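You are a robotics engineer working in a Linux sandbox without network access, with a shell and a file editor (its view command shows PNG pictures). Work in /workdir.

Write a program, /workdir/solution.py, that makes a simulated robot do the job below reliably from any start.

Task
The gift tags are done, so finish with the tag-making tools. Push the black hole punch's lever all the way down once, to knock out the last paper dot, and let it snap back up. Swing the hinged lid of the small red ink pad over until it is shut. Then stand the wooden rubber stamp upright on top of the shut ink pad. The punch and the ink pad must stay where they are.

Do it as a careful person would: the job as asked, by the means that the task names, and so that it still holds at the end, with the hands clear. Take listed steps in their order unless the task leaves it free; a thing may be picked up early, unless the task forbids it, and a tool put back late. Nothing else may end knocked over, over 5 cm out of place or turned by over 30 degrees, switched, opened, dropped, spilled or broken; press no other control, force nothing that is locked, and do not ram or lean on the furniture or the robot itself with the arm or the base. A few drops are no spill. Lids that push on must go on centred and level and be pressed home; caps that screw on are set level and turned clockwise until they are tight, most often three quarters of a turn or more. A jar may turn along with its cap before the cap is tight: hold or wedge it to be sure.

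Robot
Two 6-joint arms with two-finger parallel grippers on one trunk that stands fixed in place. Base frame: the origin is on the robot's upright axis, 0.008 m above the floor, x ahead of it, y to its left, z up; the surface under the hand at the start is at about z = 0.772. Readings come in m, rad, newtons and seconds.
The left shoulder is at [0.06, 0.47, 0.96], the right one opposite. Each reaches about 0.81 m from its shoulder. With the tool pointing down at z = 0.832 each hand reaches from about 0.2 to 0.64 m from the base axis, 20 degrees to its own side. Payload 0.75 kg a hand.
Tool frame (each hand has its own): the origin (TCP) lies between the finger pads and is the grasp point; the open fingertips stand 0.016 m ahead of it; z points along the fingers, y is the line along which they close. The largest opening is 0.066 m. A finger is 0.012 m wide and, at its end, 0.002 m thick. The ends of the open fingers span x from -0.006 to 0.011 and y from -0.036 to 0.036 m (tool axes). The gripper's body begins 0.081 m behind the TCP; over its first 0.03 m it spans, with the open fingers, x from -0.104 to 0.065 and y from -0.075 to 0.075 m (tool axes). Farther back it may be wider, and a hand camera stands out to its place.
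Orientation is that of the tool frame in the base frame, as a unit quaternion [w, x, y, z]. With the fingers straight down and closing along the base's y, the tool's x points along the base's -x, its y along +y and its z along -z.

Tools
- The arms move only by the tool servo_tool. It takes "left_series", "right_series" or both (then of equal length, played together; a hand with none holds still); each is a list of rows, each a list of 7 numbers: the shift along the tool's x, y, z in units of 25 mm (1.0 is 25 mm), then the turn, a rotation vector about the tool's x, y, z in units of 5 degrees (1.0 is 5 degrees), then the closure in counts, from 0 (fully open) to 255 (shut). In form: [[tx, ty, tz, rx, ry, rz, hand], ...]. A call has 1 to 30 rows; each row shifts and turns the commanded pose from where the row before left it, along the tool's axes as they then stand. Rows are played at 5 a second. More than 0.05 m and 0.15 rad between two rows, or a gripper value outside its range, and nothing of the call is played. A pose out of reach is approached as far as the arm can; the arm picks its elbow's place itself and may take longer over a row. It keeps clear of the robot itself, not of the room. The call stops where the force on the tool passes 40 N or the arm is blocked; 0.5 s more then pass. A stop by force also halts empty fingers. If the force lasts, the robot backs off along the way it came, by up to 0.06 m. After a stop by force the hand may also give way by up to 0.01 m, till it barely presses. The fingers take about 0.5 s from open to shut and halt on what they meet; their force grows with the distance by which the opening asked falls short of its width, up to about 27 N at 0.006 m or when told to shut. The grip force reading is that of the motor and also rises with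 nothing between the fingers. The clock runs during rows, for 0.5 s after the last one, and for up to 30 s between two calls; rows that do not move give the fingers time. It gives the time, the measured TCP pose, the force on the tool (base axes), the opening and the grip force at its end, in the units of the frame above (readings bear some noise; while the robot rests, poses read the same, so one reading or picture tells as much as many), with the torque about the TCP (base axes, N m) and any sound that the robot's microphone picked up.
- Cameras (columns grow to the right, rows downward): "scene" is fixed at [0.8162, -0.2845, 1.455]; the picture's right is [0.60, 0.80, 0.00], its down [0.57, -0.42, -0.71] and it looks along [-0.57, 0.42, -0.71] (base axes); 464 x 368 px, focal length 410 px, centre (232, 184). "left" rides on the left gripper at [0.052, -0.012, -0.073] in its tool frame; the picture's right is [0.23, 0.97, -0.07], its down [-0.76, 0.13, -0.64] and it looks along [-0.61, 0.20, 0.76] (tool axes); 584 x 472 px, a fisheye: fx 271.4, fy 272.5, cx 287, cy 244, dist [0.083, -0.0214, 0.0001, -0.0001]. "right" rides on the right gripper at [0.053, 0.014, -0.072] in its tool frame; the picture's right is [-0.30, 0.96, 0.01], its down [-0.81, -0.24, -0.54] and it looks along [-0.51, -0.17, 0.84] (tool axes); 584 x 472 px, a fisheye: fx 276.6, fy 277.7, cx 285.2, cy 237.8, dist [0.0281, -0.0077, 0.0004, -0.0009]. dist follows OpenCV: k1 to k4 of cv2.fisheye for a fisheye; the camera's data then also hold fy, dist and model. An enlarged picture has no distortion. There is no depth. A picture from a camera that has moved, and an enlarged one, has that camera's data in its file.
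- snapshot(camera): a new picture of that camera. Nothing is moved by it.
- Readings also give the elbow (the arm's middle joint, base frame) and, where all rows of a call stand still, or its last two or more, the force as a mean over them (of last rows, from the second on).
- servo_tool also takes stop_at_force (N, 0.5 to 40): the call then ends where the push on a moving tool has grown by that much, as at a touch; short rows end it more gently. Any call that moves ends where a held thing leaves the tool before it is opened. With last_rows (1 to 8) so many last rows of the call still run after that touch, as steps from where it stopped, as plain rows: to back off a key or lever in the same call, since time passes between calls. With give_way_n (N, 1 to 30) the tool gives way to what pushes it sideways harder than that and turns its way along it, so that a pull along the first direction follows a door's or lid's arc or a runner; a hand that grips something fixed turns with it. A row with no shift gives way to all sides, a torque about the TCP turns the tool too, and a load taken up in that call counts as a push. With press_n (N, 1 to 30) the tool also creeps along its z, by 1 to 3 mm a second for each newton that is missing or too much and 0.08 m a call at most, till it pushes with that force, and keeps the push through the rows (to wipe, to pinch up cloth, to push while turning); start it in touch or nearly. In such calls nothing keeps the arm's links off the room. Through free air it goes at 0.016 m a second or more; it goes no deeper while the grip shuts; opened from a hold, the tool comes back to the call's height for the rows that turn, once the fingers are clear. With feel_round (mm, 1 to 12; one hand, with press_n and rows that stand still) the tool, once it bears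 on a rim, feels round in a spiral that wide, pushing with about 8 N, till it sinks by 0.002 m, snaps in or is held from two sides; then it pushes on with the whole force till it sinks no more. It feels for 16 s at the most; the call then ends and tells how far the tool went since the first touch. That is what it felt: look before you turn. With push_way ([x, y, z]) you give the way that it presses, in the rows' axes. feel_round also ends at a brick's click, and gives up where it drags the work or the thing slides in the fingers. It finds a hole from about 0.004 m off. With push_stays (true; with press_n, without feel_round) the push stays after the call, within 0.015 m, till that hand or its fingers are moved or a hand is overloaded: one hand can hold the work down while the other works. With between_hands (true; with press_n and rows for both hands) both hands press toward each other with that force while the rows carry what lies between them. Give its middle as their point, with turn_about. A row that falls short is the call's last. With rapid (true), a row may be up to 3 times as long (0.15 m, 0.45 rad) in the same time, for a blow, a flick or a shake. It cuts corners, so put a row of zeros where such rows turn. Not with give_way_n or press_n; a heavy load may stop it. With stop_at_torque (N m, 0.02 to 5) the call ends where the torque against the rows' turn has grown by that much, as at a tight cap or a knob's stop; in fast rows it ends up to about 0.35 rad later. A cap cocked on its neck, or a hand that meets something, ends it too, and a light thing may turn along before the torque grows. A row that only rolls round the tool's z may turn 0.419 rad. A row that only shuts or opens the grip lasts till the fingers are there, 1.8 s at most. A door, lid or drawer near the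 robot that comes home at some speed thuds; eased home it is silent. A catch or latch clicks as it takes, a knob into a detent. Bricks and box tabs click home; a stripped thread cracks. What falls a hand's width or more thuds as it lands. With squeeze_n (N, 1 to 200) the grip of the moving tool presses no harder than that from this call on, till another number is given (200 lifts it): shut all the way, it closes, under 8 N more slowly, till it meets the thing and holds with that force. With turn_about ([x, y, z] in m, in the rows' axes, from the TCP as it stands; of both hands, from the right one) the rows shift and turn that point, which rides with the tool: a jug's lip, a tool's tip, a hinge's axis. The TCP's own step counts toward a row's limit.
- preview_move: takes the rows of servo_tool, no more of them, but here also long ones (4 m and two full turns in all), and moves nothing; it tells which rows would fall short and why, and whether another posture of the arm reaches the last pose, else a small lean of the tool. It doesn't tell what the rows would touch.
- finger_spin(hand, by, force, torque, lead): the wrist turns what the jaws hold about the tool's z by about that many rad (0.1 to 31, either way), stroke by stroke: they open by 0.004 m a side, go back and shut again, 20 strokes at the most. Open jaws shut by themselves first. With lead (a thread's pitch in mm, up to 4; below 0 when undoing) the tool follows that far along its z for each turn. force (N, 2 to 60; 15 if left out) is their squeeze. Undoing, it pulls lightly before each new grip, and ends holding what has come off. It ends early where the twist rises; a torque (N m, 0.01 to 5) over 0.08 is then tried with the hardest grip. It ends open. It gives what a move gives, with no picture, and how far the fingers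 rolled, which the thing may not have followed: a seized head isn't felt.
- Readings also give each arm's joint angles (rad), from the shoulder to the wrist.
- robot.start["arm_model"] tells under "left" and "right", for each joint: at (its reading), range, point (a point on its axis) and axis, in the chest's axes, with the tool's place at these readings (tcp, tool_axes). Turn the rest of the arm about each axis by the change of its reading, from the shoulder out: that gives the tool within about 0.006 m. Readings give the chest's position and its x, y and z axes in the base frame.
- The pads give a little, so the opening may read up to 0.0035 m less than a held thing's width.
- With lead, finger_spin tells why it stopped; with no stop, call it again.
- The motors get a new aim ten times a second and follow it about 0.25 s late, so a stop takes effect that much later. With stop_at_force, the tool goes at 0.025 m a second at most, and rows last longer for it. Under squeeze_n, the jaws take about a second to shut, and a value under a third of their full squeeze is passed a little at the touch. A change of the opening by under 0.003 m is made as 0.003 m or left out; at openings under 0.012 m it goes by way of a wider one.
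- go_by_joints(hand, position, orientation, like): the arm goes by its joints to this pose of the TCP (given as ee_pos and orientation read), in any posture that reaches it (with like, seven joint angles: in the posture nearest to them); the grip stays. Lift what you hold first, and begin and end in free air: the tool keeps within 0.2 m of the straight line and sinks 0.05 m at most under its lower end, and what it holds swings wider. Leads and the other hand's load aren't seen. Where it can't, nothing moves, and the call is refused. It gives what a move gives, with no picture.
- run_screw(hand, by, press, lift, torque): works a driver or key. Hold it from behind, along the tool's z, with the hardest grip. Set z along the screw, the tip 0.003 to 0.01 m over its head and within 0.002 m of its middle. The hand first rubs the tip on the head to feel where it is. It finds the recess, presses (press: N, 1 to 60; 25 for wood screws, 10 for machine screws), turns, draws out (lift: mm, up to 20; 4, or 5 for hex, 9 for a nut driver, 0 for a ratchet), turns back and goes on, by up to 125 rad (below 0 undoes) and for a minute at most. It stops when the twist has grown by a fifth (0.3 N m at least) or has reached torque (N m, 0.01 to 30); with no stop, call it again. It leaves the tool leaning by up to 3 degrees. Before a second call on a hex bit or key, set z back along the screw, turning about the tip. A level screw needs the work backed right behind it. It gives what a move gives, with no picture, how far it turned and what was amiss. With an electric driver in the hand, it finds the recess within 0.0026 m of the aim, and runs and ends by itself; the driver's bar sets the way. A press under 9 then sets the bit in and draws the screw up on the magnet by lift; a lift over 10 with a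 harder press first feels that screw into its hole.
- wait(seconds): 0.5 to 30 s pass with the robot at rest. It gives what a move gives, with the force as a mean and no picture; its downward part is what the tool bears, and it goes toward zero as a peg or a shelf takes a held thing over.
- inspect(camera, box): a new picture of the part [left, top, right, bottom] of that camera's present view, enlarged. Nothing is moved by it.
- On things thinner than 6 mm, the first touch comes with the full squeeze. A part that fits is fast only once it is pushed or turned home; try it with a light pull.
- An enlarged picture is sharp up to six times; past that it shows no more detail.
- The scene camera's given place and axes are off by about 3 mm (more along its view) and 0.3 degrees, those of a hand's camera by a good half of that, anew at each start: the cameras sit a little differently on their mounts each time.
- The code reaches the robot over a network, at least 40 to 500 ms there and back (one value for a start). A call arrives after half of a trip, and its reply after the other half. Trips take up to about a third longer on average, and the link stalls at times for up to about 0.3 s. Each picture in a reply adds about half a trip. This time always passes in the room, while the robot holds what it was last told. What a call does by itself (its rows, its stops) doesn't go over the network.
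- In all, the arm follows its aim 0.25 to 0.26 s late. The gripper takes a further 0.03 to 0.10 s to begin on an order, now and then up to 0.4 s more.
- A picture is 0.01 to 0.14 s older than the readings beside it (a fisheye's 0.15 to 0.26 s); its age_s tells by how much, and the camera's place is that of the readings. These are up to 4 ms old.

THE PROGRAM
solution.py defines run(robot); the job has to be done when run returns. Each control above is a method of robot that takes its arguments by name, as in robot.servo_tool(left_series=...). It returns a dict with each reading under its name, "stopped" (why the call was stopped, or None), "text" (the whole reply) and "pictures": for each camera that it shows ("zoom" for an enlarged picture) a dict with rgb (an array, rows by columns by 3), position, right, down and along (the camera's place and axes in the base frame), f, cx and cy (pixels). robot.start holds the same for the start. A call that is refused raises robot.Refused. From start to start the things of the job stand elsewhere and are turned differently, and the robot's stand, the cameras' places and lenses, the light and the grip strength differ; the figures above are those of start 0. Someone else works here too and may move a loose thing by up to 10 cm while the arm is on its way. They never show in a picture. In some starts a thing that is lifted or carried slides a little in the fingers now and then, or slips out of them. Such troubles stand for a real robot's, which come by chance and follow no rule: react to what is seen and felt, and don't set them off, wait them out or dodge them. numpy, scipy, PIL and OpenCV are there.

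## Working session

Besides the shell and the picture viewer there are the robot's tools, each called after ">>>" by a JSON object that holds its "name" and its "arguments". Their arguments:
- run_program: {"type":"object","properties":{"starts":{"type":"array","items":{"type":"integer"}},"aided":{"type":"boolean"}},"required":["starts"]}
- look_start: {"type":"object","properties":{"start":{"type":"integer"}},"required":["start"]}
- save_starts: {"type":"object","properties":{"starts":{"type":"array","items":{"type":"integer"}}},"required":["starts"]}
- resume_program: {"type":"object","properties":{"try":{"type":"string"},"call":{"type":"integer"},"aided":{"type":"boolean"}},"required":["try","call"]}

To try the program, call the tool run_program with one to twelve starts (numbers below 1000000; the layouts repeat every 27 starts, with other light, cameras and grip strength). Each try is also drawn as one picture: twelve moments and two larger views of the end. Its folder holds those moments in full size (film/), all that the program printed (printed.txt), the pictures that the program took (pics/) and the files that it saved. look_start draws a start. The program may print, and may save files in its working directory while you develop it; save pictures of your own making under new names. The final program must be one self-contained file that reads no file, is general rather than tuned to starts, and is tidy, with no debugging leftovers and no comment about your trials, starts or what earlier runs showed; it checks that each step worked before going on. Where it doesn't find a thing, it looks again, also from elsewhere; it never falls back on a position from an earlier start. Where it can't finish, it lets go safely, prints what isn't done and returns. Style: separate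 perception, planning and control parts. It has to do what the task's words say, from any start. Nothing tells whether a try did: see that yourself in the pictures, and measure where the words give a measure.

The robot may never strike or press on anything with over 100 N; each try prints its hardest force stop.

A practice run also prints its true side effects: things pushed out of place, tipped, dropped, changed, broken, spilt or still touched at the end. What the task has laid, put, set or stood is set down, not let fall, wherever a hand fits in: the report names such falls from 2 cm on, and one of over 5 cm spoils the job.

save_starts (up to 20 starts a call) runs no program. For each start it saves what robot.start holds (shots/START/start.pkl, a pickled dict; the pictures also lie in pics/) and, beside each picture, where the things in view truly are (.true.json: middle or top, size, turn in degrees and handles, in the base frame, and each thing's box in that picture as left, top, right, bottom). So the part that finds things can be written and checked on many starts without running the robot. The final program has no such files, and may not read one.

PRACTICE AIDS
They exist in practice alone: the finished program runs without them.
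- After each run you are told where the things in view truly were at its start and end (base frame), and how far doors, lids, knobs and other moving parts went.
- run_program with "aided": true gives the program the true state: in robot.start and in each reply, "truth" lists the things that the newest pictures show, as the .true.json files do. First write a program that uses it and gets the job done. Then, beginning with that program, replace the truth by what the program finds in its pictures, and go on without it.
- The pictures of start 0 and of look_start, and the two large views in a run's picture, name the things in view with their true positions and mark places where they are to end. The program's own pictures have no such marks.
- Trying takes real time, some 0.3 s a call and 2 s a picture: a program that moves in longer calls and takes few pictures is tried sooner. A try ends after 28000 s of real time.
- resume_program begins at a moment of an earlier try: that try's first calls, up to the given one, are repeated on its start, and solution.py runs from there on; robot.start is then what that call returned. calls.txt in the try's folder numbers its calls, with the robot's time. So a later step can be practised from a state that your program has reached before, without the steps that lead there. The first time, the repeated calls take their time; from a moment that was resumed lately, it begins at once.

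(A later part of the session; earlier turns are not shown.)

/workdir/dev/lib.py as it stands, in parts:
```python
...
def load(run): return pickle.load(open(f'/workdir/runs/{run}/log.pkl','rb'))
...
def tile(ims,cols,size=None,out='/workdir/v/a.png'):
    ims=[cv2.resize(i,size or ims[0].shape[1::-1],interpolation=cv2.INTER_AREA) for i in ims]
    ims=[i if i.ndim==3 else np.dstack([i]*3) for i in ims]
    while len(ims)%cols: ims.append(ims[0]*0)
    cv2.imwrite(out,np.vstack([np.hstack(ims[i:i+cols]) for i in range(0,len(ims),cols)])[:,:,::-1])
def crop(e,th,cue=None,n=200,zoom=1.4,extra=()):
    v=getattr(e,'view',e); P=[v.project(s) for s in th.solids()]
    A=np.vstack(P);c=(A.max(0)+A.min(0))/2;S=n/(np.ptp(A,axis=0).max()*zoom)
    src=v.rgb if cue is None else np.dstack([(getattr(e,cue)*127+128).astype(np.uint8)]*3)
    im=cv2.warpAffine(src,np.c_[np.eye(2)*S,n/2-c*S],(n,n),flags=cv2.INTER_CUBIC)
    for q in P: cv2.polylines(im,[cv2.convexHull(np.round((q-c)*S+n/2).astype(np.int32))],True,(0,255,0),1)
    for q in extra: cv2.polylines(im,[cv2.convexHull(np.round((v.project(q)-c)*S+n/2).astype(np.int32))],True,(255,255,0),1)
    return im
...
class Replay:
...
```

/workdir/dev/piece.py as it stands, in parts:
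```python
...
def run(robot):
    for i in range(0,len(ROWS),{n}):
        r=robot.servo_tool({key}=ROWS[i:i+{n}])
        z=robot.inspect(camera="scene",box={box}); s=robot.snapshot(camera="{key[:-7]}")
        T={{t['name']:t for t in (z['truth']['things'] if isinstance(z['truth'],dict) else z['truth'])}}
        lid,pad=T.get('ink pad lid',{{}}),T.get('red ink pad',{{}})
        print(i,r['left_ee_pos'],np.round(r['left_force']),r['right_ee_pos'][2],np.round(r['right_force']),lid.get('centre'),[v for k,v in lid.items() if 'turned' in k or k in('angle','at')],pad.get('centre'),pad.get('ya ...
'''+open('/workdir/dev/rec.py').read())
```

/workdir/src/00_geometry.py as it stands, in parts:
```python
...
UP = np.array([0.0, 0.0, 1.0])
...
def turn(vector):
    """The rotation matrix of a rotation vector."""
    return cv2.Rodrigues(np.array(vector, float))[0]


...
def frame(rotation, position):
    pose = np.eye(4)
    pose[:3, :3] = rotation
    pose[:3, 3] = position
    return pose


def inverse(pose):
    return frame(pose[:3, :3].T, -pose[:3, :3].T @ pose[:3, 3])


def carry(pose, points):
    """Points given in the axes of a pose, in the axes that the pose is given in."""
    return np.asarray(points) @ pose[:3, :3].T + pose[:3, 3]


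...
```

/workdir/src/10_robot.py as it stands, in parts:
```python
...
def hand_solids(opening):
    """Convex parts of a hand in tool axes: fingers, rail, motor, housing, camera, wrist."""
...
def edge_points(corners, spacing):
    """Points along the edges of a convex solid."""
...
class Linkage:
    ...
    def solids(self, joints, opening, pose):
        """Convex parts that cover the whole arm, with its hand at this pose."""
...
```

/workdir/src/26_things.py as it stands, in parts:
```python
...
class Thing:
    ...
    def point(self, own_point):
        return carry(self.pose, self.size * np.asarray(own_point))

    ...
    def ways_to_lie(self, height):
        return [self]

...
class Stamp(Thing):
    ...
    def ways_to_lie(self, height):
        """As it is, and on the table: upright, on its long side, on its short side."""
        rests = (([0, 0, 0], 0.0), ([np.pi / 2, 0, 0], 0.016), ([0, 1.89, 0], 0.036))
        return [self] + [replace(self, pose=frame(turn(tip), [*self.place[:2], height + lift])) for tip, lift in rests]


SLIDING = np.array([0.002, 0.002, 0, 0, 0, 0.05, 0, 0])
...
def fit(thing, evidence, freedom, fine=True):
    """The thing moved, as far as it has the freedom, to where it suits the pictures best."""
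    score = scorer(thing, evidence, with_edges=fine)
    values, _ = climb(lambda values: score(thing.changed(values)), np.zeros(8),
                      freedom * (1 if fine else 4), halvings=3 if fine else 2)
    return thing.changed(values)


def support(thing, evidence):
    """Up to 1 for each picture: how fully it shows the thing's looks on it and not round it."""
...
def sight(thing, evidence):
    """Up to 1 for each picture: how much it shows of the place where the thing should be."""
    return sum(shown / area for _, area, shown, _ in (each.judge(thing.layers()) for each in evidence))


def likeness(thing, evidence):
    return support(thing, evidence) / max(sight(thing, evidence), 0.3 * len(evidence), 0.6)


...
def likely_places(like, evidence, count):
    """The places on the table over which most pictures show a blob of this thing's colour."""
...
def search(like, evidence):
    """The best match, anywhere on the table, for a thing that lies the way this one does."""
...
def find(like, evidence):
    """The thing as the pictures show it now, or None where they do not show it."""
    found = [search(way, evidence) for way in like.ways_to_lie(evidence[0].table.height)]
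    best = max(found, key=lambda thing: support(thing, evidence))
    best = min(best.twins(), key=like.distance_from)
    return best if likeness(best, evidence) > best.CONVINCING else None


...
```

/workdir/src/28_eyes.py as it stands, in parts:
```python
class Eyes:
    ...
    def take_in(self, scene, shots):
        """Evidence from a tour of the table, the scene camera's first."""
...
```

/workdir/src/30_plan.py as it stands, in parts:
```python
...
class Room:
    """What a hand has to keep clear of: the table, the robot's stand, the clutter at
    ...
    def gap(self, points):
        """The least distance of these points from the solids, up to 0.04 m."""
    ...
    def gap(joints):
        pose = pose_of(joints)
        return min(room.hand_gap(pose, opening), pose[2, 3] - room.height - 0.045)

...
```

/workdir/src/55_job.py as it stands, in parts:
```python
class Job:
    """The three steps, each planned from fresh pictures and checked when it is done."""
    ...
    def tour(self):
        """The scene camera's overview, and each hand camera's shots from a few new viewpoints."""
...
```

>>> {"name": "run_program", "arguments": {"starts": [3,19,26,13,14,15,16,18,21,22]}}

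```text
start 3: the program ran to its end; ended at 130 s after 63 calls; force stops 0; side effects: ink pad is still touched; ink pad lid is still touched; picture: runs/015_start3/film.png
truly, at the start (base frame, m): hole punch lever middle [0.507, 0.183, 0.846], turned to -0.0 degrees (shut 0.0, open 16.0); ink pad lid middle [0.458, 0.105, 0.799], turned to -0.0 degrees (shut 0.0, open 180.0); rubber stamp middle [0.458, -0.244, 0.827], turned -143.0 degrees; red ink pad middle [0.434, 0.054, 0.796], turned -25.0 degrees; fox card middle [0.559, -0.132, 0.789], turned -179.0 degrees; hole punch middle [0.517, 0.18, 0.807], turned -105.0 degrees; paper hat cutout middle [0.621, -0.055, 0.789], turned 144.0 degrees; frosted paper sprig middle [0.649, -0.128, 0.788], turned 40.0 degrees; plywood sledge shape middle [0.665, -0.038, 0.791], turned 64.0 degrees; paper deer cutout middle [0.67, -0.149, 0.789], turned 17.0 degrees; paper poinsettia middle [0.668, -0.035, 0.788], turned 57.0 degrees; paper baubles cutout middle [0.677, -0.074, 0.79], turned -137.0 degrees; foam tape roll middle [0.66, 0.03, 0.793], turned -96.0 degrees; paper poinsettia middle [0.687, -0.021, 0.789], turned -20.0 degrees; paper poinsettia middle [0.699, -0.044, 0.789], turned -7.0 degrees; small paper poinsettia middle [0.707, -0.065, 0.789], turned 82.0 degrees
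truly, at the end (base frame, m): hole punch lever middle [0.507, 0.183, 0.846], turned to -0.0 degrees (shut 0.0, open 16.0); ink pad lid middle [0.454, 0.095, 0.823], turned to 58.2 degrees (shut 0.0, open 180.0); rubber stamp middle [0.458, -0.244, 0.827], turned -143.0 degrees; red ink pad middle [0.434, 0.054, 0.796], turned -25.0 degrees; hole punch middle [0.517, 0.18, 0.807], turned -105.0 degrees; paper hat cutout middle [0.621, -0.055, 0.789], turned 144.0 degrees; foam tape roll middle [0.66, 0.03, 0.793], turned -96.0 degrees; fox card middle [0.559, -0.132, 0.789], turned -179.0 degrees; greeting card middle [0.662, 0.193, 0.789], turned -103.0 degrees; paper poinsettia middle [0.668, -0.035, 0.788], turned 57.0 degrees; plywood sledge shape middle [0.665, -0.038, 0.791], turned 64.0 degrees; paper poinsettia middle [0.687, -0.021, 0.789], turned -20.0 degrees; paper baubles cutout middle [0.677, -0.074, 0.79], turned -137.0 degrees; paper poinsettia middle [0.699, -0.044, 0.789], turned -7.0 degrees; frosted paper sprig middle [0.649, -0.128, 0.788], turned 40.0 degrees; paper deer cutout middle [0.67, -0.149, 0.789], turned 17.0 degrees
truly, parts that move: hole punch lever turns from 0 (shut) to 16 (open) degrees: -0 at the start, -0 to -0 on the way, -0 at the end; ink pad lid turns from 0 (shut) to 180 (open) degrees: -0 at the start, -0 to 58.2 on the way, 58.2 at the end
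[-37.  69.] [ 0. 58.] 3/13/0 6/16/0 8/18/0 11/20/0 14/19/0 17/21/0 2/10/0 1/11/0 2/11/0 1/12/0 1/11/0 1/10/0 seen 58

start 19: the program ran to its end; ended at 116 s after 60 calls; force stops 0; side effects: ink pad is still touched; picture: runs/015_start19/film.png
truly, at the start (base frame, m): hole punch lever middle [0.464, 0.162, 0.83], turned to -0.0 degrees (shut 0.0, open 16.0); ink pad lid middle [0.409, 0.031, 0.783], turned to -0.0 degrees (shut 0.0, open 180.0); rubber stamp middle [0.418, -0.072, 0.812], turned 121.0 degrees; red ink pad middle [0.355, 0.047, 0.781], turned -107.0 degrees; fox card middle [0.543, -0.175, 0.773], turned -50.0 degrees; paper hat cutout middle [0.582, -0.071, 0.774], turned 68.0 degrees; hole punch middle [0.475, 0.163, 0.791], turned -83.0 degrees; frosted paper sprig middle [0.605, -0.145, 0.773], turned 41.0 degrees; plywood sledge shape middle [0.619, -0.054, 0.775], turned 65.0 degrees; paper poinsettia middle [0.623, -0.051, 0.773], turned 58.0 degrees; foam tape roll middle [0.613, 0.014, 0.777], turned -95.0 degrees; paper baubles cutout middle [0.632, -0.09, 0.774], turned -135.0 degrees; paper deer cutout middle [0.626, -0.165, 0.774], turned 18.0 degrees; paper poinsettia middle [0.641, -0.037, 0.774], turned -19.0 degrees; paper poinsettia middle [0.653, -0.06, 0.773], turned -6.0 degrees; small paper poinsettia middle [0.662, -0.08, 0.774], turned 83.0 degrees
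truly, at the end (base frame, m): hole punch lever middle [0.464, 0.162, 0.83], turned to -0.0 degrees (shut 0.0, open 16.0); ink pad lid middle [0.411, 0.035, 0.783], turned to -0.0 degrees (shut 0.0, open 180.0); rubber stamp middle [0.418, -0.072, 0.812], turned 121.0 degrees; red ink pad middle [0.356, 0.047, 0.781], turned -102.0 degrees; hole punch middle [0.475, 0.163, 0.791], turned -83.0 degrees; paper hat cutout middle [0.582, -0.071, 0.774], turned 68.0 degrees; foam tape roll middle [0.613, 0.014, 0.777], turned -95.0 degrees; plywood sledge shape middle [0.619, -0.054, 0.775], turned 65.0 degrees; paper poinsettia middle [0.623, -0.051, 0.773], turned 58.0 degrees; fox card middle [0.543, -0.175, 0.773], turned -50.0 degrees; paper baubles cutout middle [0.632, -0.09, 0.774], turned -135.0 degrees; frosted paper sprig middle [0.605, -0.145, 0.773], turned 41.0 degrees; paper snowball cutout middle [0.651, -0.08, 0.773], turned 7.0 degrees; greeting card middle [0.614, 0.189, 0.773], turned -79.0 degrees; paper deer cutout middle [0.626, -0.165, 0.774], turned 18.0 degrees; paper reindeer cutout middle [0.685, -0.103, 0.774], turned 142.0 degrees
truly, parts that move: hole punch lever turns from 0 (shut) to 16 (open) degrees: -0 at the start, -0 to -0 on the way, -0 at the end; ink pad lid turns from 0 (shut) to 180 (open) degrees: -0 at the start, -0 to 0.2 on the way, -0 at the end
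[37. 69.] [-45.  36.] 4/8/0 7/12/0 10/12/0 11/13/0 13/15/0 14/14/0 16/15/0 -2/7/0 -2/9/0 -2/8/0 -3/8/0 -2/8/0 seen 1

start 26: the program ran to its end; ended at 111 s after 62 calls; force stops 0; side effects: ink pad is still touched; ink pad lid is still touched; picture: runs/015_start26/film.png
truly, at the start (base frame, m): hole punch lever middle [0.484, 0.134, 0.842], turned to -0.0 degrees (shut 0.0, open 16.0); ink pad lid middle [0.533, 0.026, 0.797], turned to -0.0 degrees (shut 0.0, open 180.0); rubber stamp middle [0.469, -0.225, 0.825], turned 145.0 degrees; red ink pad middle [0.532, -0.03, 0.794], turned -1.0 degrees; hole punch middle [0.494, 0.132, 0.805], turned -102.0 degrees; fox card middle [0.573, -0.177, 0.787], turned -34.0 degrees; paper hat cutout middle [0.593, -0.12, 0.787], turned 103.0 degrees; frosted paper sprig middle [0.62, -0.195, 0.787], turned 39.0 degrees
truly, at the end (base frame, m): hole punch lever middle [0.484, 0.134, 0.842], turned to -0.0 degrees (shut 0.0, open 16.0); ink pad lid middle [0.538, 0.016, 0.821], turned to 55.9 degrees (shut 0.0, open 180.0); rubber stamp middle [0.469, -0.225, 0.825], turned 145.0 degrees; red ink pad middle [0.535, -0.03, 0.794], turned -4.0 degrees; foam tape roll middle [0.632, -0.037, 0.791], turned -96.0 degrees; hole punch middle [0.494, 0.132, 0.805], turned -102.0 degrees; paper hat cutout middle [0.593, -0.12, 0.787], turned 103.0 degrees; paper poinsettia middle [0.64, -0.102, 0.787], turned 56.0 degrees; plywood sledge shape middle [0.637, -0.105, 0.789], turned 64.0 degrees; paper poinsettia middle [0.659, -0.089, 0.787], turned -21.0 degrees; fox card middle [0.573, -0.177, 0.787], turned -34.0 degrees; paper baubles cutout middle [0.649, -0.142, 0.788], turned -136.0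 degrees; paper poinsettia middle [0.671, -0.111, 0.787], turned -8.0 degrees; greeting card middle [0.635, 0.138, 0.787], turned -89.0 degrees; paper snowball cutout middle [0.669, -0.131, 0.787], turned 5.0 degrees; frosted paper sprig middle [0.62, -0.195, 0.787], turned 39.0 degrees
truly, parts that move: hole punch lever turns from 0 (shut) to 16 (open) degrees: -0 at the start, -0 to -0 on the way, -0 at the end; ink pad lid turns from 0 (shut) to 180 (open) degrees: -0 at the start, -0 to 55.9 on the way, 55.9 at the end
[-37.  63.] [-15.  44.] 5/11/0 7/11/0 8/12/0 10/13/0 11/14/0 13/15/0 15/15/0 17/16/0 19/16/0 3/9/0 1/10/0 1/9/0 seen 62

start 13: the program ran to its end; ended at 112 s after 58 calls; force stops 0; side effects: ink pad is still touched; ink pad lid is still touched; picture: runs/015_start13/film.png
truly, at the start (base frame, m): hole punch lever middle [0.442, 0.128, 0.839], turned to -0.0 degrees (shut 0.0, open 16.0); ink pad lid middle [0.461, 0.022, 0.795], turned to -0.0 degrees (shut 0.0, open 180.0); rubber stamp middle [0.398, -0.274, 0.823], turned 19.0 degrees; red ink pad middle [0.444, -0.032, 0.792], turned -17.0 degrees; hole punch middle [0.452, 0.125, 0.802], turned -108.0 degrees; fox card middle [0.578, -0.214, 0.785], turned 169.0 degrees; paper hat cutout middle [0.589, -0.079, 0.785], turned 70.0 degrees; greeting card middle [0.583, 0.173, 0.784], turned -78.0 degrees; frosted paper sprig middle [0.636, -0.156, 0.784], turned 51.0 degrees; plywood sledge shape middle [0.634, -0.064, 0.787], turned 76.0 degrees; foam tape roll middle [0.615, 0.001, 0.789], turned -84.0 degrees; paper deer cutout middle [0.661, -0.172, 0.785], turned 29.0 degrees; paper poinsettia middle [0.637, -0.061, 0.784], turned 69.0 degrees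; paper baubles cutout middle [0.653, -0.097, 0.785], turned -125.0 degrees; paper poinsettia middle [0.652, -0.044, 0.785], turned -9.0 degrees; paper snowball cutout middle [0.67, -0.083, 0.785], turned 18.0 degrees
truly, at the end (base frame, m): hole punch lever middle [0.442, 0.128, 0.839], turned to -0.0 degrees (shut 0.0, open 16.0); ink pad lid middle [0.458, 0.005, 0.822], turned to 72.4 degrees (shut 0.0, open 180.0); rubber stamp middle [0.398, -0.274, 0.823], turned 19.0 degrees; red ink pad middle [0.445, -0.032, 0.792], turned -19.0 degrees; hole punch middle [0.452, 0.125, 0.802], turned -108.0 degrees; paper hat cutout middle [0.589, -0.079, 0.785], turned 70.0 degrees; foam tape roll middle [0.615, 0.001, 0.789], turned -84.0 degrees; paper poinsettia middle [0.637, -0.061, 0.784], turned 69.0 degrees; plywood sledge shape middle [0.634, -0.064, 0.787], turned 76.0 degrees; paper poinsettia middle [0.652, -0.044, 0.785], turned -9.0 degrees; greeting card middle [0.583, 0.173, 0.784], turned -78.0 degrees; paper baubles cutout middle [0.653, -0.097, 0.785], turned -125.0 degrees; paper poinsettia middle [0.668, -0.063, 0.785], turned 5.0 degrees; frosted paper sprig middle [0.636, -0.156, 0.784], turned 51.0 degrees; paper deer cutout middle [0.661, -0.172, 0.785], turned 29.0 degrees; paper reindeer cutout middle [0.708, -0.099, 0.786], turned 153.0 degrees
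truly, parts that move: hole punch lever turns from 0 (shut) to 16 (open) degrees: -0 at the start, -0 to -0 on the way, -0 at the end; ink pad lid turns from 0 (shut) to 180 (open) degrees: -0 at the start, -0 to 72.4 on the way, 72.4 at the end
[-37.  74.] [30. 58.] 5/12/0 8/15/0 11/16/0 14/18/0 16/20/0 19/21/0 23/23/0 -1/9/0 -1/8/0 -1/9/0 -1/8/0 0/8/0 seen 73

start 14: the program ran to its end; ended at 120 s after 66 calls; force stops 0; side effects: ink pad is still touched; ink pad lid is still touched; picture: runs/015_start14/film.png
truly, at the start (base frame, m): hole punch lever middle [0.437, 0.191, 0.839], turned to -0.0 degrees (shut 0.0, open 16.0); ink pad lid middle [0.555, -0.026, 0.795], turned to -0.0 degrees (shut 0.0, open 180.0); rubber stamp middle [0.466, -0.1, 0.823], turned 38.0 degrees; red ink pad middle [0.519, 0.018, 0.792], turned -141.0 degrees; hole punch middle [0.447, 0.19, 0.802], turned -97.0 degrees; fox card middle [0.608, -0.074, 0.785], turned -52.0 degrees; paper hat cutout middle [0.596, -0.019, 0.785], turned 103.0 degrees; frosted paper sprig middle [0.627, -0.095, 0.784], turned 47.0 degrees; paper deer cutout middle [0.65, -0.112, 0.785], turned 25.0 degrees; plywood sledge shape middle [0.63, -0.003, 0.787], turned 72.0 degrees; paper baubles cutout middle [0.647, -0.037, 0.786], turned -129.0 degrees; paper poinsettia middle [0.633, 0.0, 0.784], turned 65.0 degrees; foam tape roll middle [0.616, 0.064, 0.789], turned -88.0 degrees; paper poinsettia middle [0.65, 0.016, 0.785], turned -13.0 degrees; greeting card middle [0.593, 0.235, 0.785], turned -77.0 degrees; paper leaf sprig middle [0.711, -0.1, 0.785], turned -66.0 degrees
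truly, at the end (base frame, m): hole punch lever middle [0.437, 0.191, 0.839], turned to -0.0 degrees (shut 0.0, open 16.0); ink pad lid middle [0.549, -0.019, 0.817], turned to 51.7 degrees (shut 0.0, open 180.0); rubber stamp middle [0.466, -0.1, 0.823], turned 38.0 degrees; red ink pad middle [0.519, 0.018, 0.792], turned -142.0 degrees; paper hat cutout middle [0.596, -0.019, 0.785], turned 103.0 degrees; fox card middle [0.608, -0.074, 0.785], turned -52.0 degrees; plywood sledge shape middle [0.63, -0.003, 0.787], turned 72.0 degrees; foam tape roll middle [0.616, 0.064, 0.789], turned -88.0 degrees; paper poinsettia middle [0.633, 0.0, 0.784], turned 65.0 degrees; paper baubles cutout middle [0.647, -0.037, 0.786], turned -129.0 degrees; frosted paper sprig middle [0.627, -0.095, 0.784], turned 47.0 degrees; paper poinsettia middle [0.65, 0.016, 0.785], turned -13.0 degrees; paper poinsettia middle [0.665, -0.005, 0.785], turned 1.0 degrees; paper snowball cutout middle [0.665, -0.025, 0.785], turned 14.0 degrees; paper deer cutout middle [0.65, -0.112, 0.785], turned 25.0 degrees; paper leaf middle [0.674, -0.036, 0.784], turned -108.0 degrees
truly, parts that move: hole punch lever turns from 0 (shut) to 16 (open) degrees: -0 at the start, -0 to -0 on the way, -0 at the end; ink pad lid turns from 0 (shut) to 180 (open) degrees: -0 at the start, -0 to 51.7 on the way, 51.7 at the end
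[22. 83.] [-30.  58.] 4/12/0 7/13/0 1/9/0 0/8/0 -2/9/0 -1/8/0 -1/8/0 -1/9/0 -2/8/0 -3/8/0 -1/8/0 -2/8/0 seen 54

start 15: the program ran to its end; ended at 125 s after 65 calls; force stops 0; side effects: ink pad is still touched; ink pad lid is still touched; picture: runs/015_start15/film.png
truly, at the start (base frame, m): hole punch lever middle [0.449, 0.196, 0.842], turned to -0.0 degrees (shut 0.0, open 16.0); ink pad lid middle [0.505, 0.099, 0.798], turned to -0.0 degrees (shut 0.0, open 180.0); rubber stamp middle [0.574, -0.225, 0.827], turned -103.0 degrees; red ink pad middle [0.473, 0.052, 0.796], turned -35.0 degrees; hole punch middle [0.459, 0.197, 0.805], turned -84.0 degrees; greeting card middle [0.617, 0.244, 0.788], turned -29.0 degrees; fox card middle [0.585, -0.081, 0.788], turned -13.0 degrees; patterned paper sheet middle [0.608, 0.421, 0.788], its own corners [[0.54, 0.483, 0.788], [0.545, 0.353, 0.788], [0.675, 0.358, 0.788], [0.67, 0.488, 0.788]], 100% lying open; paper hat cutout middle [0.637, -0.017, 0.788], turned 121.0 degrees; foam tape roll middle [0.645, 0.077, 0.792], turned -84.0 degrees; frosted paper sprig middle [0.667, -0.08, 0.788], turned 52.0 degrees; plywood sledge shape middle [0.664, 0.012, 0.79], turned 76.0 degrees; paper poinsettia middle [0.667, 0.015, 0.788], turned 69.0 degrees; paper baubles cutout middle [0.683, -0.021, 0.789], turned -124.0 degrees; paper deer cutout middle [0.692, -0.096, 0.789], turned 30.0 degrees; paper poinsettia middle [0.682, 0.032, 0.788], turned -8.0 degrees
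truly, at the end (base frame, m): hole punch lever middle [0.449, 0.196, 0.842], turned to -0.0 degrees (shut 0.0, open 16.0); ink pad lid middle [0.501, 0.094, 0.818], turned to 43.5 degrees (shut 0.0, open 180.0); rubber stamp middle [0.574, -0.225, 0.827], turned -103.0 degrees; red ink pad middle [0.473, 0.052, 0.796], turned -35.0 degrees; hole punch middle [0.459, 0.197, 0.805], turned -84.0 degrees; foam tape roll middle [0.645, 0.077, 0.792], turned -84.0 degrees; paper hat cutout middle [0.637, -0.017, 0.788], turned 121.0 degrees; paper poinsettia middle [0.667, 0.015, 0.788], turned 69.0 degrees; plywood sledge shape middle [0.664, 0.012, 0.79], turned 76.0 degrees; paper poinsettia middle [0.682, 0.032, 0.788], turned -8.0 degrees; fox card middle [0.585, -0.081, 0.788], turned -13.0 degrees; paper baubles cutout middle [0.683, -0.021, 0.789], turned -124.0 degrees; paper poinsettia middle [0.698, 0.013, 0.788], turned 5.0 degrees; greeting card middle [0.617, 0.244, 0.788], turned -29.0 degrees; paper snowball cutout middle [0.701, -0.008, 0.788], turned 18.0 degrees; small paper poinsettia middle [0.711, -0.006, 0.789], turned 94.0 degrees
truly, parts that move: hole punch lever turns from 0 (shut) to 16 (open) degrees: -0 at the start, -0 to -0 on the way, -0 at the end; ink pad lid turns from 0 (shut) to 180 (open) degrees: -0 at the start, -0 to 43.5 on the way, 43.5 at the end
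[22. 83.] [15. 44.] 3/10/0 6/11/0 1/8/0 -9/7/0 -6/7/0 -5/7/0 -4/8/0 -6/8/0 -2/5/0 0/6/0 -1/6/0 1/5/0 seen 44

start 16: the program ran to its end; ended at 113 s after 56 calls; force stops 0; side effects: ink pad is still touched; ink pad lid is still touched; picture: runs/015_start16/film.png
truly, at the start (base frame, m): hole punch lever middle [0.54, 0.222, 0.841], turned to -0.0 degrees (shut 0.0, open 16.0); ink pad lid middle [0.406, 0.098, 0.794], turned to -0.0 degrees (shut 0.0, open 180.0); rubber stamp middle [0.474, -0.2, 0.822], turned 167.0 degrees; red ink pad middle [0.462, 0.101, 0.791], turned 93.0 degrees; hole punch middle [0.548, 0.229, 0.802], turned -47.0 degrees; greeting card middle [0.698, 0.263, 0.784], turned -40.0 degrees; fox card middle [0.676, -0.15, 0.784], turned -72.0 degrees; paper hat cutout middle [0.688, 0.003, 0.784], turned 118.0 degrees; patterned paper sheet middle [0.701, 0.429, 0.784], its own corners [[0.638, 0.496, 0.784], [0.635, 0.366, 0.783], [0.765, 0.363, 0.784], [0.768, 0.492, 0.783]], 100% lying open; frosted paper sprig middle [0.726, -0.074, 0.783], turned 48.0 degrees; foam tape roll middle [0.715, 0.084, 0.788], turned -88.0 degrees; plywood sledge shape middle [0.73, 0.018, 0.786], turned 72.0 degrees; paper poinsettia middle [0.732, 0.021, 0.783], turned 65.0 degrees
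truly, at the end (base frame, m): hole punch lever middle [0.54, 0.222, 0.841], turned to -0.0 degrees (shut 0.0, open 16.0); ink pad lid middle [0.412, 0.099, 0.813], turned to 41.5 degrees (shut 0.0, open 180.0); rubber stamp middle [0.474, -0.2, 0.822], turned 167.0 degrees; red ink pad middle [0.463, 0.102, 0.791], turned 93.0 degrees; hole punch middle [0.548, 0.229, 0.802], turned -47.0 degrees; paper hat cutout middle [0.688, 0.003, 0.784], turned 118.0 degrees; foam tape roll middle [0.715, 0.084, 0.788], turned -88.0 degrees; paper poinsettia middle [0.732, 0.021, 0.783], turned 65.0 degrees; plywood sledge shape middle [0.73, 0.018, 0.786], turned 72.0 degrees; greeting card middle [0.698, 0.263, 0.784], turned -40.0 degrees; paper poinsettia middle [0.749, 0.037, 0.784], turned -12.0 degrees; paper baubles cutout middle [0.746, -0.017, 0.785], turned -128.0 degrees; frosted paper sprig middle [0.726, -0.074, 0.783], turned 48.0 degrees; paper poinsettia middle [0.764, 0.016, 0.784], turned 1.0 degrees; paper snowball cutout middle [0.765, -0.004, 0.784], turned 14.0 degrees; small paper poinsettia middle [0.775, -0.003, 0.784], turned 90.0 degrees
truly, parts that move: hole punch lever turns from 0 (shut) to 16 (open) degrees: -0 at the start, -0 to -0 on the way, -0 at the end; ink pad lid turns from 0 (shut) to 180 (open) degrees: -0 at the start, -0 to 41.5 on the way, 41.5 at the end
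[22. 83.] [-15.  58.] 5/14/0 7/14/0 1/8/0 1/10/0 1/10/0 1/10/0 1/10/0 1/10/0 1/9/0 1/10/0 1/10/0 0/9/0 seen 44

start 18: the program ran to its end; ended at 128 s after 63 calls; force stops 0; side effects: ink pad is still touched; ink pad lid is still touched; picture: runs/015_start18/film.png
truly, at the start (base frame, m): hole punch lever middle [0.439, 0.162, 0.832], turned to -0.0 degrees (shut 0.0, open 16.0); ink pad lid middle [0.439, -0.047, 0.788], turned to -0.0 degrees (shut 0.0, open 180.0); rubber stamp middle [0.467, -0.163, 0.816], turned 173.0 degrees; red ink pad middle [0.432, 0.009, 0.785], turned -173.0 degrees; hole punch middle [0.448, 0.161, 0.795], turned -94.0 degrees; fox card middle [0.555, -0.116, 0.778], turned -69.0 degrees; paper hat cutout middle [0.59, -0.055, 0.778], turned 94.0 degrees; frosted paper sprig middle [0.617, -0.122, 0.777], turned 47.0 degrees; paper deer cutout middle [0.64, -0.139, 0.778], turned 25.0 degrees; plywood sledge shape middle [0.622, -0.03, 0.779], turned 71.0 degrees; paper baubles cutout middle [0.638, -0.064, 0.778], turned -129.0 degrees; paper poinsettia middle [0.625, -0.027, 0.777], turned 64.0 degrees; foam tape roll middle [0.608, 0.037, 0.782], turned -89.0 degrees; paper leaf middle [0.666, -0.094, 0.778], turned -34.0 degrees; paper leaf middle [0.671, -0.121, 0.778], turned -128.0 degrees; paper snowball cutout middle [0.657, -0.052, 0.777], turned 13.0 degrees
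truly, at the end (base frame, m): hole punch lever middle [0.439, 0.162, 0.832], turned to -0.0 degrees (shut 0.0, open 16.0); ink pad lid middle [0.438, -0.039, 0.81], turned to 51.2 degrees (shut 0.0, open 180.0); rubber stamp middle [0.467, -0.163, 0.816], turned 173.0 degrees; red ink pad middle [0.432, 0.009, 0.785], turned -173.0 degrees; hole punch middle [0.448, 0.161, 0.795], turned -94.0 degrees; fox card middle [0.555, -0.116, 0.778], turned -69.0 degrees; paper hat cutout middle [0.59, -0.055, 0.778], turned 94.0 degrees; foam tape roll middle [0.608, 0.037, 0.782], turned -89.0 degrees; plywood sledge shape middle [0.622, -0.03, 0.779], turned 71.0 degrees; paper poinsettia middle [0.625, -0.027, 0.777], turned 64.0 degrees; paper poinsettia middle [0.641, -0.011, 0.778], turned -13.0 degrees; paper baubles cutout middle [0.638, -0.064, 0.778], turned -129.0 degrees; frosted paper sprig middle [0.617, -0.122, 0.777], turned 47.0 degrees; paper poinsettia middle [0.656, -0.032, 0.777], turned 0.0 degrees; paper snowball cutout middle [0.657, -0.052, 0.777], turned 13.0 degrees; small paper poinsettia middle [0.666, -0.052, 0.778], turned 89.0 degrees
truly, parts that move: hole punch lever turns from 0 (shut) to 16 (open) degrees: -0 at the start, -0 to -0 on the way, -0 at the end; ink pad lid turns from 0 (shut) to 180 (open) degrees: -0 at the start, -0 to 51.2 on the way, 51.2 at the end
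[37. 69.] [15. 58.] 3/13/0 6/16/0 1/11/0 2/12/0 2/11/0 1/11/0 1/10/0 1/12/0 1/10/0 0/10/0 2/11/0 1/10/0 seen 50

start 21: the program crashed; ended at 107 s after 50 calls; force stops 1, the hardest at 40 N; side effects: ink pad is still touched; picture: runs/015_start21/film.png
truly, at the start (base frame, m): hole punch lever middle [0.459, 0.167, 0.835], turned to -0.0 degrees (shut 0.0, open 16.0); ink pad lid middle [0.29, -0.072, 0.791], turned to -0.0 degrees (shut 0.0, open 180.0); rubber stamp middle [0.333, -0.186, 0.82], turned 153.0 degrees; red ink pad middle [0.345, -0.064, 0.789], turned 99.0 degrees; hole punch middle [0.468, 0.165, 0.799], turned -103.0 degrees; greeting card middle [0.607, 0.201, 0.781], turned -91.0 degrees; foam tape roll middle [0.623, 0.027, 0.785], turned -91.0 degrees; paper hat cutout middle [0.594, -0.057, 0.782], turned 72.0 degrees; plywood sledge shape middle [0.634, -0.041, 0.783], turned 69.0 degrees; paper poinsettia middle [0.637, -0.038, 0.781], turned 62.0 degrees; fox card middle [0.579, -0.126, 0.781], turned -49.0 degrees; paper poinsettia middle [0.654, -0.023, 0.781], turned -15.0 degrees; paper baubles cutout middle [0.649, -0.076, 0.782], turned -131.0 degrees; paper poinsettia middle [0.668, -0.044, 0.781], turned -2.0 degrees; frosted paper sprig middle [0.625, -0.132, 0.781], turned 45.0 degrees; small paper poinsettia middle [0.678, -0.064, 0.782], turned 87.0 degrees
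truly, at the end (base frame, m): hole punch lever middle [0.459, 0.167, 0.835], turned to -0.0 degrees (shut 0.0, open 16.0); ink pad lid middle [0.291, -0.072, 0.791], turned to -0.0 degrees (shut 0.0, open 180.0); rubber stamp middle [0.335, -0.175, 0.825], turned 153.0 degrees; red ink pad middle [0.347, -0.065, 0.789], turned 97.0 degrees; fox card middle [0.579, -0.126, 0.781], turned -49.0 degrees; paper hat cutout middle [0.594, -0.057, 0.782], turned 72.0 degrees; hole punch middle [0.468, 0.165, 0.799], turned -103.0 degrees; plywood sledge shape middle [0.634, -0.041, 0.783], turned 69.0 degrees; frosted paper sprig middle [0.625, -0.132, 0.781], turned 45.0 degrees; paper poinsettia middle [0.637, -0.038, 0.781], turned 62.0 degrees; foam tape roll middle [0.623, 0.027, 0.785], turned -91.0 degrees; paper baubles cutout middle [0.649, -0.076, 0.782], turned -131.0 degrees; paper poinsettia middle [0.654, -0.023, 0.781], turned -15.0 degrees; paper deer cutout middle [0.648, -0.151, 0.782], turned 23.0 degrees; paper snowball cutout middle [0.668, -0.064, 0.781], turned 11.0 degrees; paper poinsettia middle [0.668, -0.044, 0.781], turned -2.0 degrees
truly, parts that move: hole punch lever turns from 0 (shut) to 16 (open) degrees: -0 at the start, -0 to -0 on the way, -0 at the end; ink pad lid turns from 0 (shut) to 180 (open) degrees: -0 at the start, -0 to -0 on the way, -0 at the end
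Traceback (most recent call last):
  File "solution.py", line 1757, in run
    try: _run(_Rec(robot))
         ~~~~^^^^^^^^^^^^^
  File "solution.py", line 1729, in run
    j.glide(arm, [poses[UNDER]], CREEPING)
    ~~~~~~~^^^^^^^^^^^^^^^^^^^^^^^^^^^^^^^
  File "solution.py", line 1711, in new
    r = old(self, *a, **k); fn(self, r, *a, **k); return r
  File "solution.py", line 1459, in glide
    arm.follow(path[1:], pace, push)
    ~~~~~~~~~~^^^^^^^^^^^^^^^^^^^^^^
  File "solution.py", line 1711, in new
    r = old(self, *a, **k); fn(self, r, *a, **k); return r
  File "solution.py", line 1385, in follow
    self.play(aims[1:-1] + [aims[-1] + share * (aims[-2] - aims[-1]) for share in (0.4, 0.1, 0.0, 0.0)])
    ~~~~~~~~~^^^^^^^^^^^^^^^^^^^^^^^^^^^^^^^^^^^^^^^^^^^^^^^^^^^^^^^^^^^^^^^^^^^^^^^^^^^^^^^^^^^^^^^^^^^
  File "solution.py", line 1368, in play
    raise Stopped(f"the {self.side} arm was stopped: {self.reply['stopped'] or 'out of reach'}")
<run_path>.Stopped: the right arm was stopped: stopped in row 3 (right hand): the force on the tool passed its limit at 40 N (the readings are from after the stop); the commanded pose is now the measured one

start 22: the program ran to its end; ended at 109 s after 57 calls; force stops 0; side effects: ink pad is still touched; ink pad lid is still touched; picture: runs/015_start22/film.png
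truly, at the start (base frame, m): hole punch lever middle [0.437, 0.126, 0.839], turned to -0.0 degrees (shut 0.0, open 16.0); ink pad lid middle [0.435, -0.119, 0.792], turned to -0.0 degrees (shut 0.0, open 180.0); rubber stamp middle [0.446, -0.221, 0.821], turned -129.0 degrees; red ink pad middle [0.449, -0.064, 0.79], turned 165.0 degrees; hole punch middle [0.446, 0.122, 0.8], turned -115.0 degrees; fox card middle [0.554, -0.151, 0.782], turned -100.0 degrees; paper hat cutout middle [0.563, -0.09, 0.783], turned 69.0 degrees; frosted paper sprig middle [0.598, -0.171, 0.782], turned 43.0 degrees; paper deer cutout middle [0.62, -0.19, 0.783], turned 21.0 degrees; paper baubles cutout middle [0.623, -0.115, 0.783], turned -133.0 degrees; plywood sledge shape middle [0.609, -0.08, 0.784], turned 67.0 degrees; greeting card middle [0.591, 0.171, 0.782], turned -86.0 degrees; paper poinsettia middle [0.612, -0.077, 0.782], turned 60.0 degrees; foam tape roll middle [0.599, -0.012, 0.786], turned -92.0 degrees; paper snowball cutout middle [0.642, -0.104, 0.782], turned 9.0 degrees; paper poinsettia middle [0.629, -0.062, 0.782], turned -17.0 degrees
truly, at the end (base frame, m): hole punch lever middle [0.437, 0.126, 0.839], turned to -0.0 degrees (shut 0.0, open 16.0); ink pad lid middle [0.437, -0.115, 0.811], turned to 41.4 degrees (shut 0.0, open 180.0); rubber stamp middle [0.446, -0.221, 0.821], turned -129.0 degrees; red ink pad middle [0.45, -0.066, 0.789], turned 165.0 degrees; paper hat cutout middle [0.563, -0.09, 0.783], turned 69.0 degrees; fox card middle [0.554, -0.151, 0.782], turned -100.0 degrees; plywood sledge shape middle [0.609, -0.08, 0.784], turned 67.0 degrees; paper poinsettia middle [0.612, -0.077, 0.782], turned 60.0 degrees; foam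 tape roll middle [0.599, -0.012, 0.786], turned -92.0 degrees; paper baubles cutout middle [0.623, -0.115, 0.783], turned -133.0 degrees; frosted paper sprig middle [0.598, -0.171, 0.782], turned 43.0 degrees; paper poinsettia middle [0.629, -0.062, 0.782], turned -17.0 degrees; hole punch middle [0.446, 0.122, 0.8], turned -115.0 degrees; paper snowball cutout middle [0.642, -0.104, 0.782], turned 9.0 degrees; paper poinsettia middle [0.643, -0.084, 0.782], turned -4.0 degrees; paper deer cutout middle [0.62, -0.19, 0.783], turned 21.0 degrees
truly, parts that move: hole punch lever turns from 0 (shut) to 16 (open) degrees: -0 at the start, -0 to -0 on the way, -0 at the end; ink pad lid turns from 0 (shut) to 180 (open) degrees: -0 at the start, -0 to 41.4 on the way, 41.4 at the end
[22. 83.] [-15.  58.] 3/12/0 6/15/0 8/20/0 2/12/0 2/10/0 1/12/0 0/10/0 1/12/0 2/12/0 2/12/0 2/11/0 1/12/0 seen 43
```

```bash
cd /workdir && python dev/tl.py 015_start21 28 | grep -v "inspect\|snapshot" | cut -c1-90; python - <<'E'
import sys; sys.path.insert(0,'dev')
from lib import *
A=load('015_start21'); L=[l for l in A if l[0]!='note']
print([np.round(l[2]['right_force']).astype(int).tolist() for l in L[38:] if 'right_force' in l[2]])
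pl=[l[1] for l in A if l[0]=='note' and l[1][0]=='plan'][0]; print(np.degrees(pl[2][1][2]))
st=Stamp(*pl[3]['rubber stamp']); print(st.place*1000,st.size, pl[3]['ink pad'][0][:3,3]*1000)
H=[l[1][3] for l in A if l[0]=='note' and l[1][0]=='glide' and l[1][1]=='right'][-1]
print('knob in tool',carry(inverse(H),st.point(st.KNOB))*1000, [round(Room(0,st.solids()).gap(carry(H,edge_points(s,.003)))*1000) for s in hand_solids(0)],[round(Room(0,[carry(H,s)]).gap(np.vstack(st.solids()))*1000) for s in hand_solids(0)])
E
ls runs/015_start21/film | tail -4
```

```text
28 t73 l n22 z874.5 F[-15  16   2] w0    short [ 1.39  0.24 -0.54] push 0
30 t76 l n9 z825.4 F[-11  14   4] w0    short [ 1.61 -0.18 -0.64] push 0
31 t77 l n4 z824.5 F[-15  17   4] w0    short [-0.69  0.72  0.26] push 0
32 t79 l n5 z817.4 F[-13  17   5] w0    short [-1.33  0.66 -0.59] push 0
33 t81 l n8 z816.7 F[-8  9 18] w0    short [-2.63  1.66  0.11] push 19
34 t83 l n4 z816.7 F[-5  5 19] w0    short [-2.63  1.66  0.11] push 22
35 t84 l n4 z816.6 F[-8  8 22] w0    short [-2.63  1.66  0.21] push 25
36 t86 l n4 z816.6 F[-10  12  24] w0    short [-2.73  1.66  0.21] push 28
37 t87 l n4 z816.6 F[ 1  0 26] w0    short [-2.73  1.56  0.21] push 31
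38 t90 r n12 z833.1 F[-8 -7 11] w66    short [ 0.52 -0.51 -2.64] push 0
39 t92 r n4 z833.1 F[-5 -6 10] w65    short [-0.78 -1.51 -2.64] push 0
40 t93 r n4 z832.5 F[-9 -5 11] w65    short [-0.28 -0.91 -2.04] push 0
41 t95 r n4 z832.3 F[-8 -3 12] w65    short [-0.38 -0.81 -1.84] push 0
42 t96 r n4 z832.2 F[-4  1 12] w65    short [-0.48 -0.61 -1.74] push 0
45 t99 r n6 z831.8 F[-13  -6  23] w63    short [ -0.43  -2.69 -10.04] push 0
46 t101 r n4 z831.5 F[-12  -8  24] w63    short [-1.33 -2.79 -9.74] push 0
47 t102 r n4 z830.9 F[-13  -8  27] w62    short [-2.33 -3.39 -9.14] push 0
48 t104 r n4 z831.2 F[-1  1 24] w63    short [-3.13 -3.19 -9.44] push 0
49 t105 r n4 z830.1 F[-5  0 25] w62    short [-3.23 -2.99 -8.34] push 0
50 t106 r n8 z833.0 F[0 1 5] w64 stopped in row 3 (right hand): the force on the tool pass
[[-8, -7, 11], [-5, -6, 11], [-9, -6, 11], [-8, -3, 13], [-4, 0, 12], [-13, -6, 23], [-13, -8, 26], [-12, -8, 26], [-1, 2, 23], [-4, 1, 25], [0, 1, 5]]
[-220.22   42.    -45.  ]
[639.42 304.34 790.19] 1.06 [347.75 -63.75 774.19]
knob in tool [-422.63  182.36  389.14] [40, 40, 40, 40, 40, 40, 40] [26, 26, 26, 26, 26, 26, 26]
08_84s.png
09_96s.png
10_102s.png
11_107s.png
```

```bash
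cd /workdir && cat > dev/an15.py <<'E'
import sys; sys.path.insert(0,'/workdir/dev')
from lib import *
job=Job(Replay('015_start21')); scene,shots=job.tour(); ev=job.eyes.take_in(scene,shots); h=job.eyes.table.height
like=Stamp(frame(np.eye(3),[.45,0,h]))
tr=fit(fit(Stamp(frame(turn(np.radians(153)*UP),[.335,-.186,h])),ev,SLIDING,False),ev,SLIDING)
print(likely_places(like,ev,6))
F=[search(w,ev) for w in like.ways_to_lie(h)]
for t in [tr]+F+[find(like,ev[:1])]: print(t.place*1000,round(t.tilt,1),'sup',np.array([support(t,[e]) for e in ev]),'sight',np.array([sight(t,[e]) for e in ev]),round(likeness(t,ev),2))
tile([ev[0].view.rgb,(ev[0].wood*127+128).astype(np.uint8)]+[np.vstack([np.hstack([crop(ev[i],tr,c,n=200) for i in(0,4,5)]) for c in(None,'wood')])],3,(500,390))
E
python dev/an15.py
```

```text
[[ 0.63 -0.04  0.  ]
 [ 0.62 -0.23  0.  ]
 [ 0.66 -0.04  0.  ]
 [ 0.34 -0.18  0.  ]
 [ 0.71 -0.06  0.  ]
 [ 0.58  0.32  0.  ]]
[ 334.5  -186.5   774.19] 0.0 sup [0.1  0.   0.   0.   0.92 0.   0.46] sight [1.   0.   0.   0.   1.   0.   0.41] 0.61
[662.   -45.5  774.19] 0.0 sup [0.07 0.36 0.18 0.15 0.36 0.29 0.4 ] sight [0.57 0.6  0.7  0.78 0.71 0.79 1.  ] 0.35
[662.   -45.5  774.19] 0.0 sup [0.07 0.36 0.18 0.15 0.36 0.29 0.4 ] sight [0.57 0.6  0.7  0.78 0.71 0.79 1.  ] 0.35
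[700.06 -32.32 790.19] 1.6 sup [0.13 0.31 0.25 0.23 0.37 0.29 0.49] sight [0.48 0.81 0.92 0.99 0.85 0.95 1.  ] 0.34
[696.73 -40.06 810.19] 1.9 sup [0.16 0.23 0.13 0.15 0.25 0.23 0.37] sight [0.66 0.57 0.68 0.8  0.62 0.71 0.97] 0.3
[645.89 303.31 790.19] 1.6 sup [0.69 0.   0.29 0.27 0.   0.   0.56] sight [0.96 0.   0.77 0.99 0.   0.   0.81] 0.51
```

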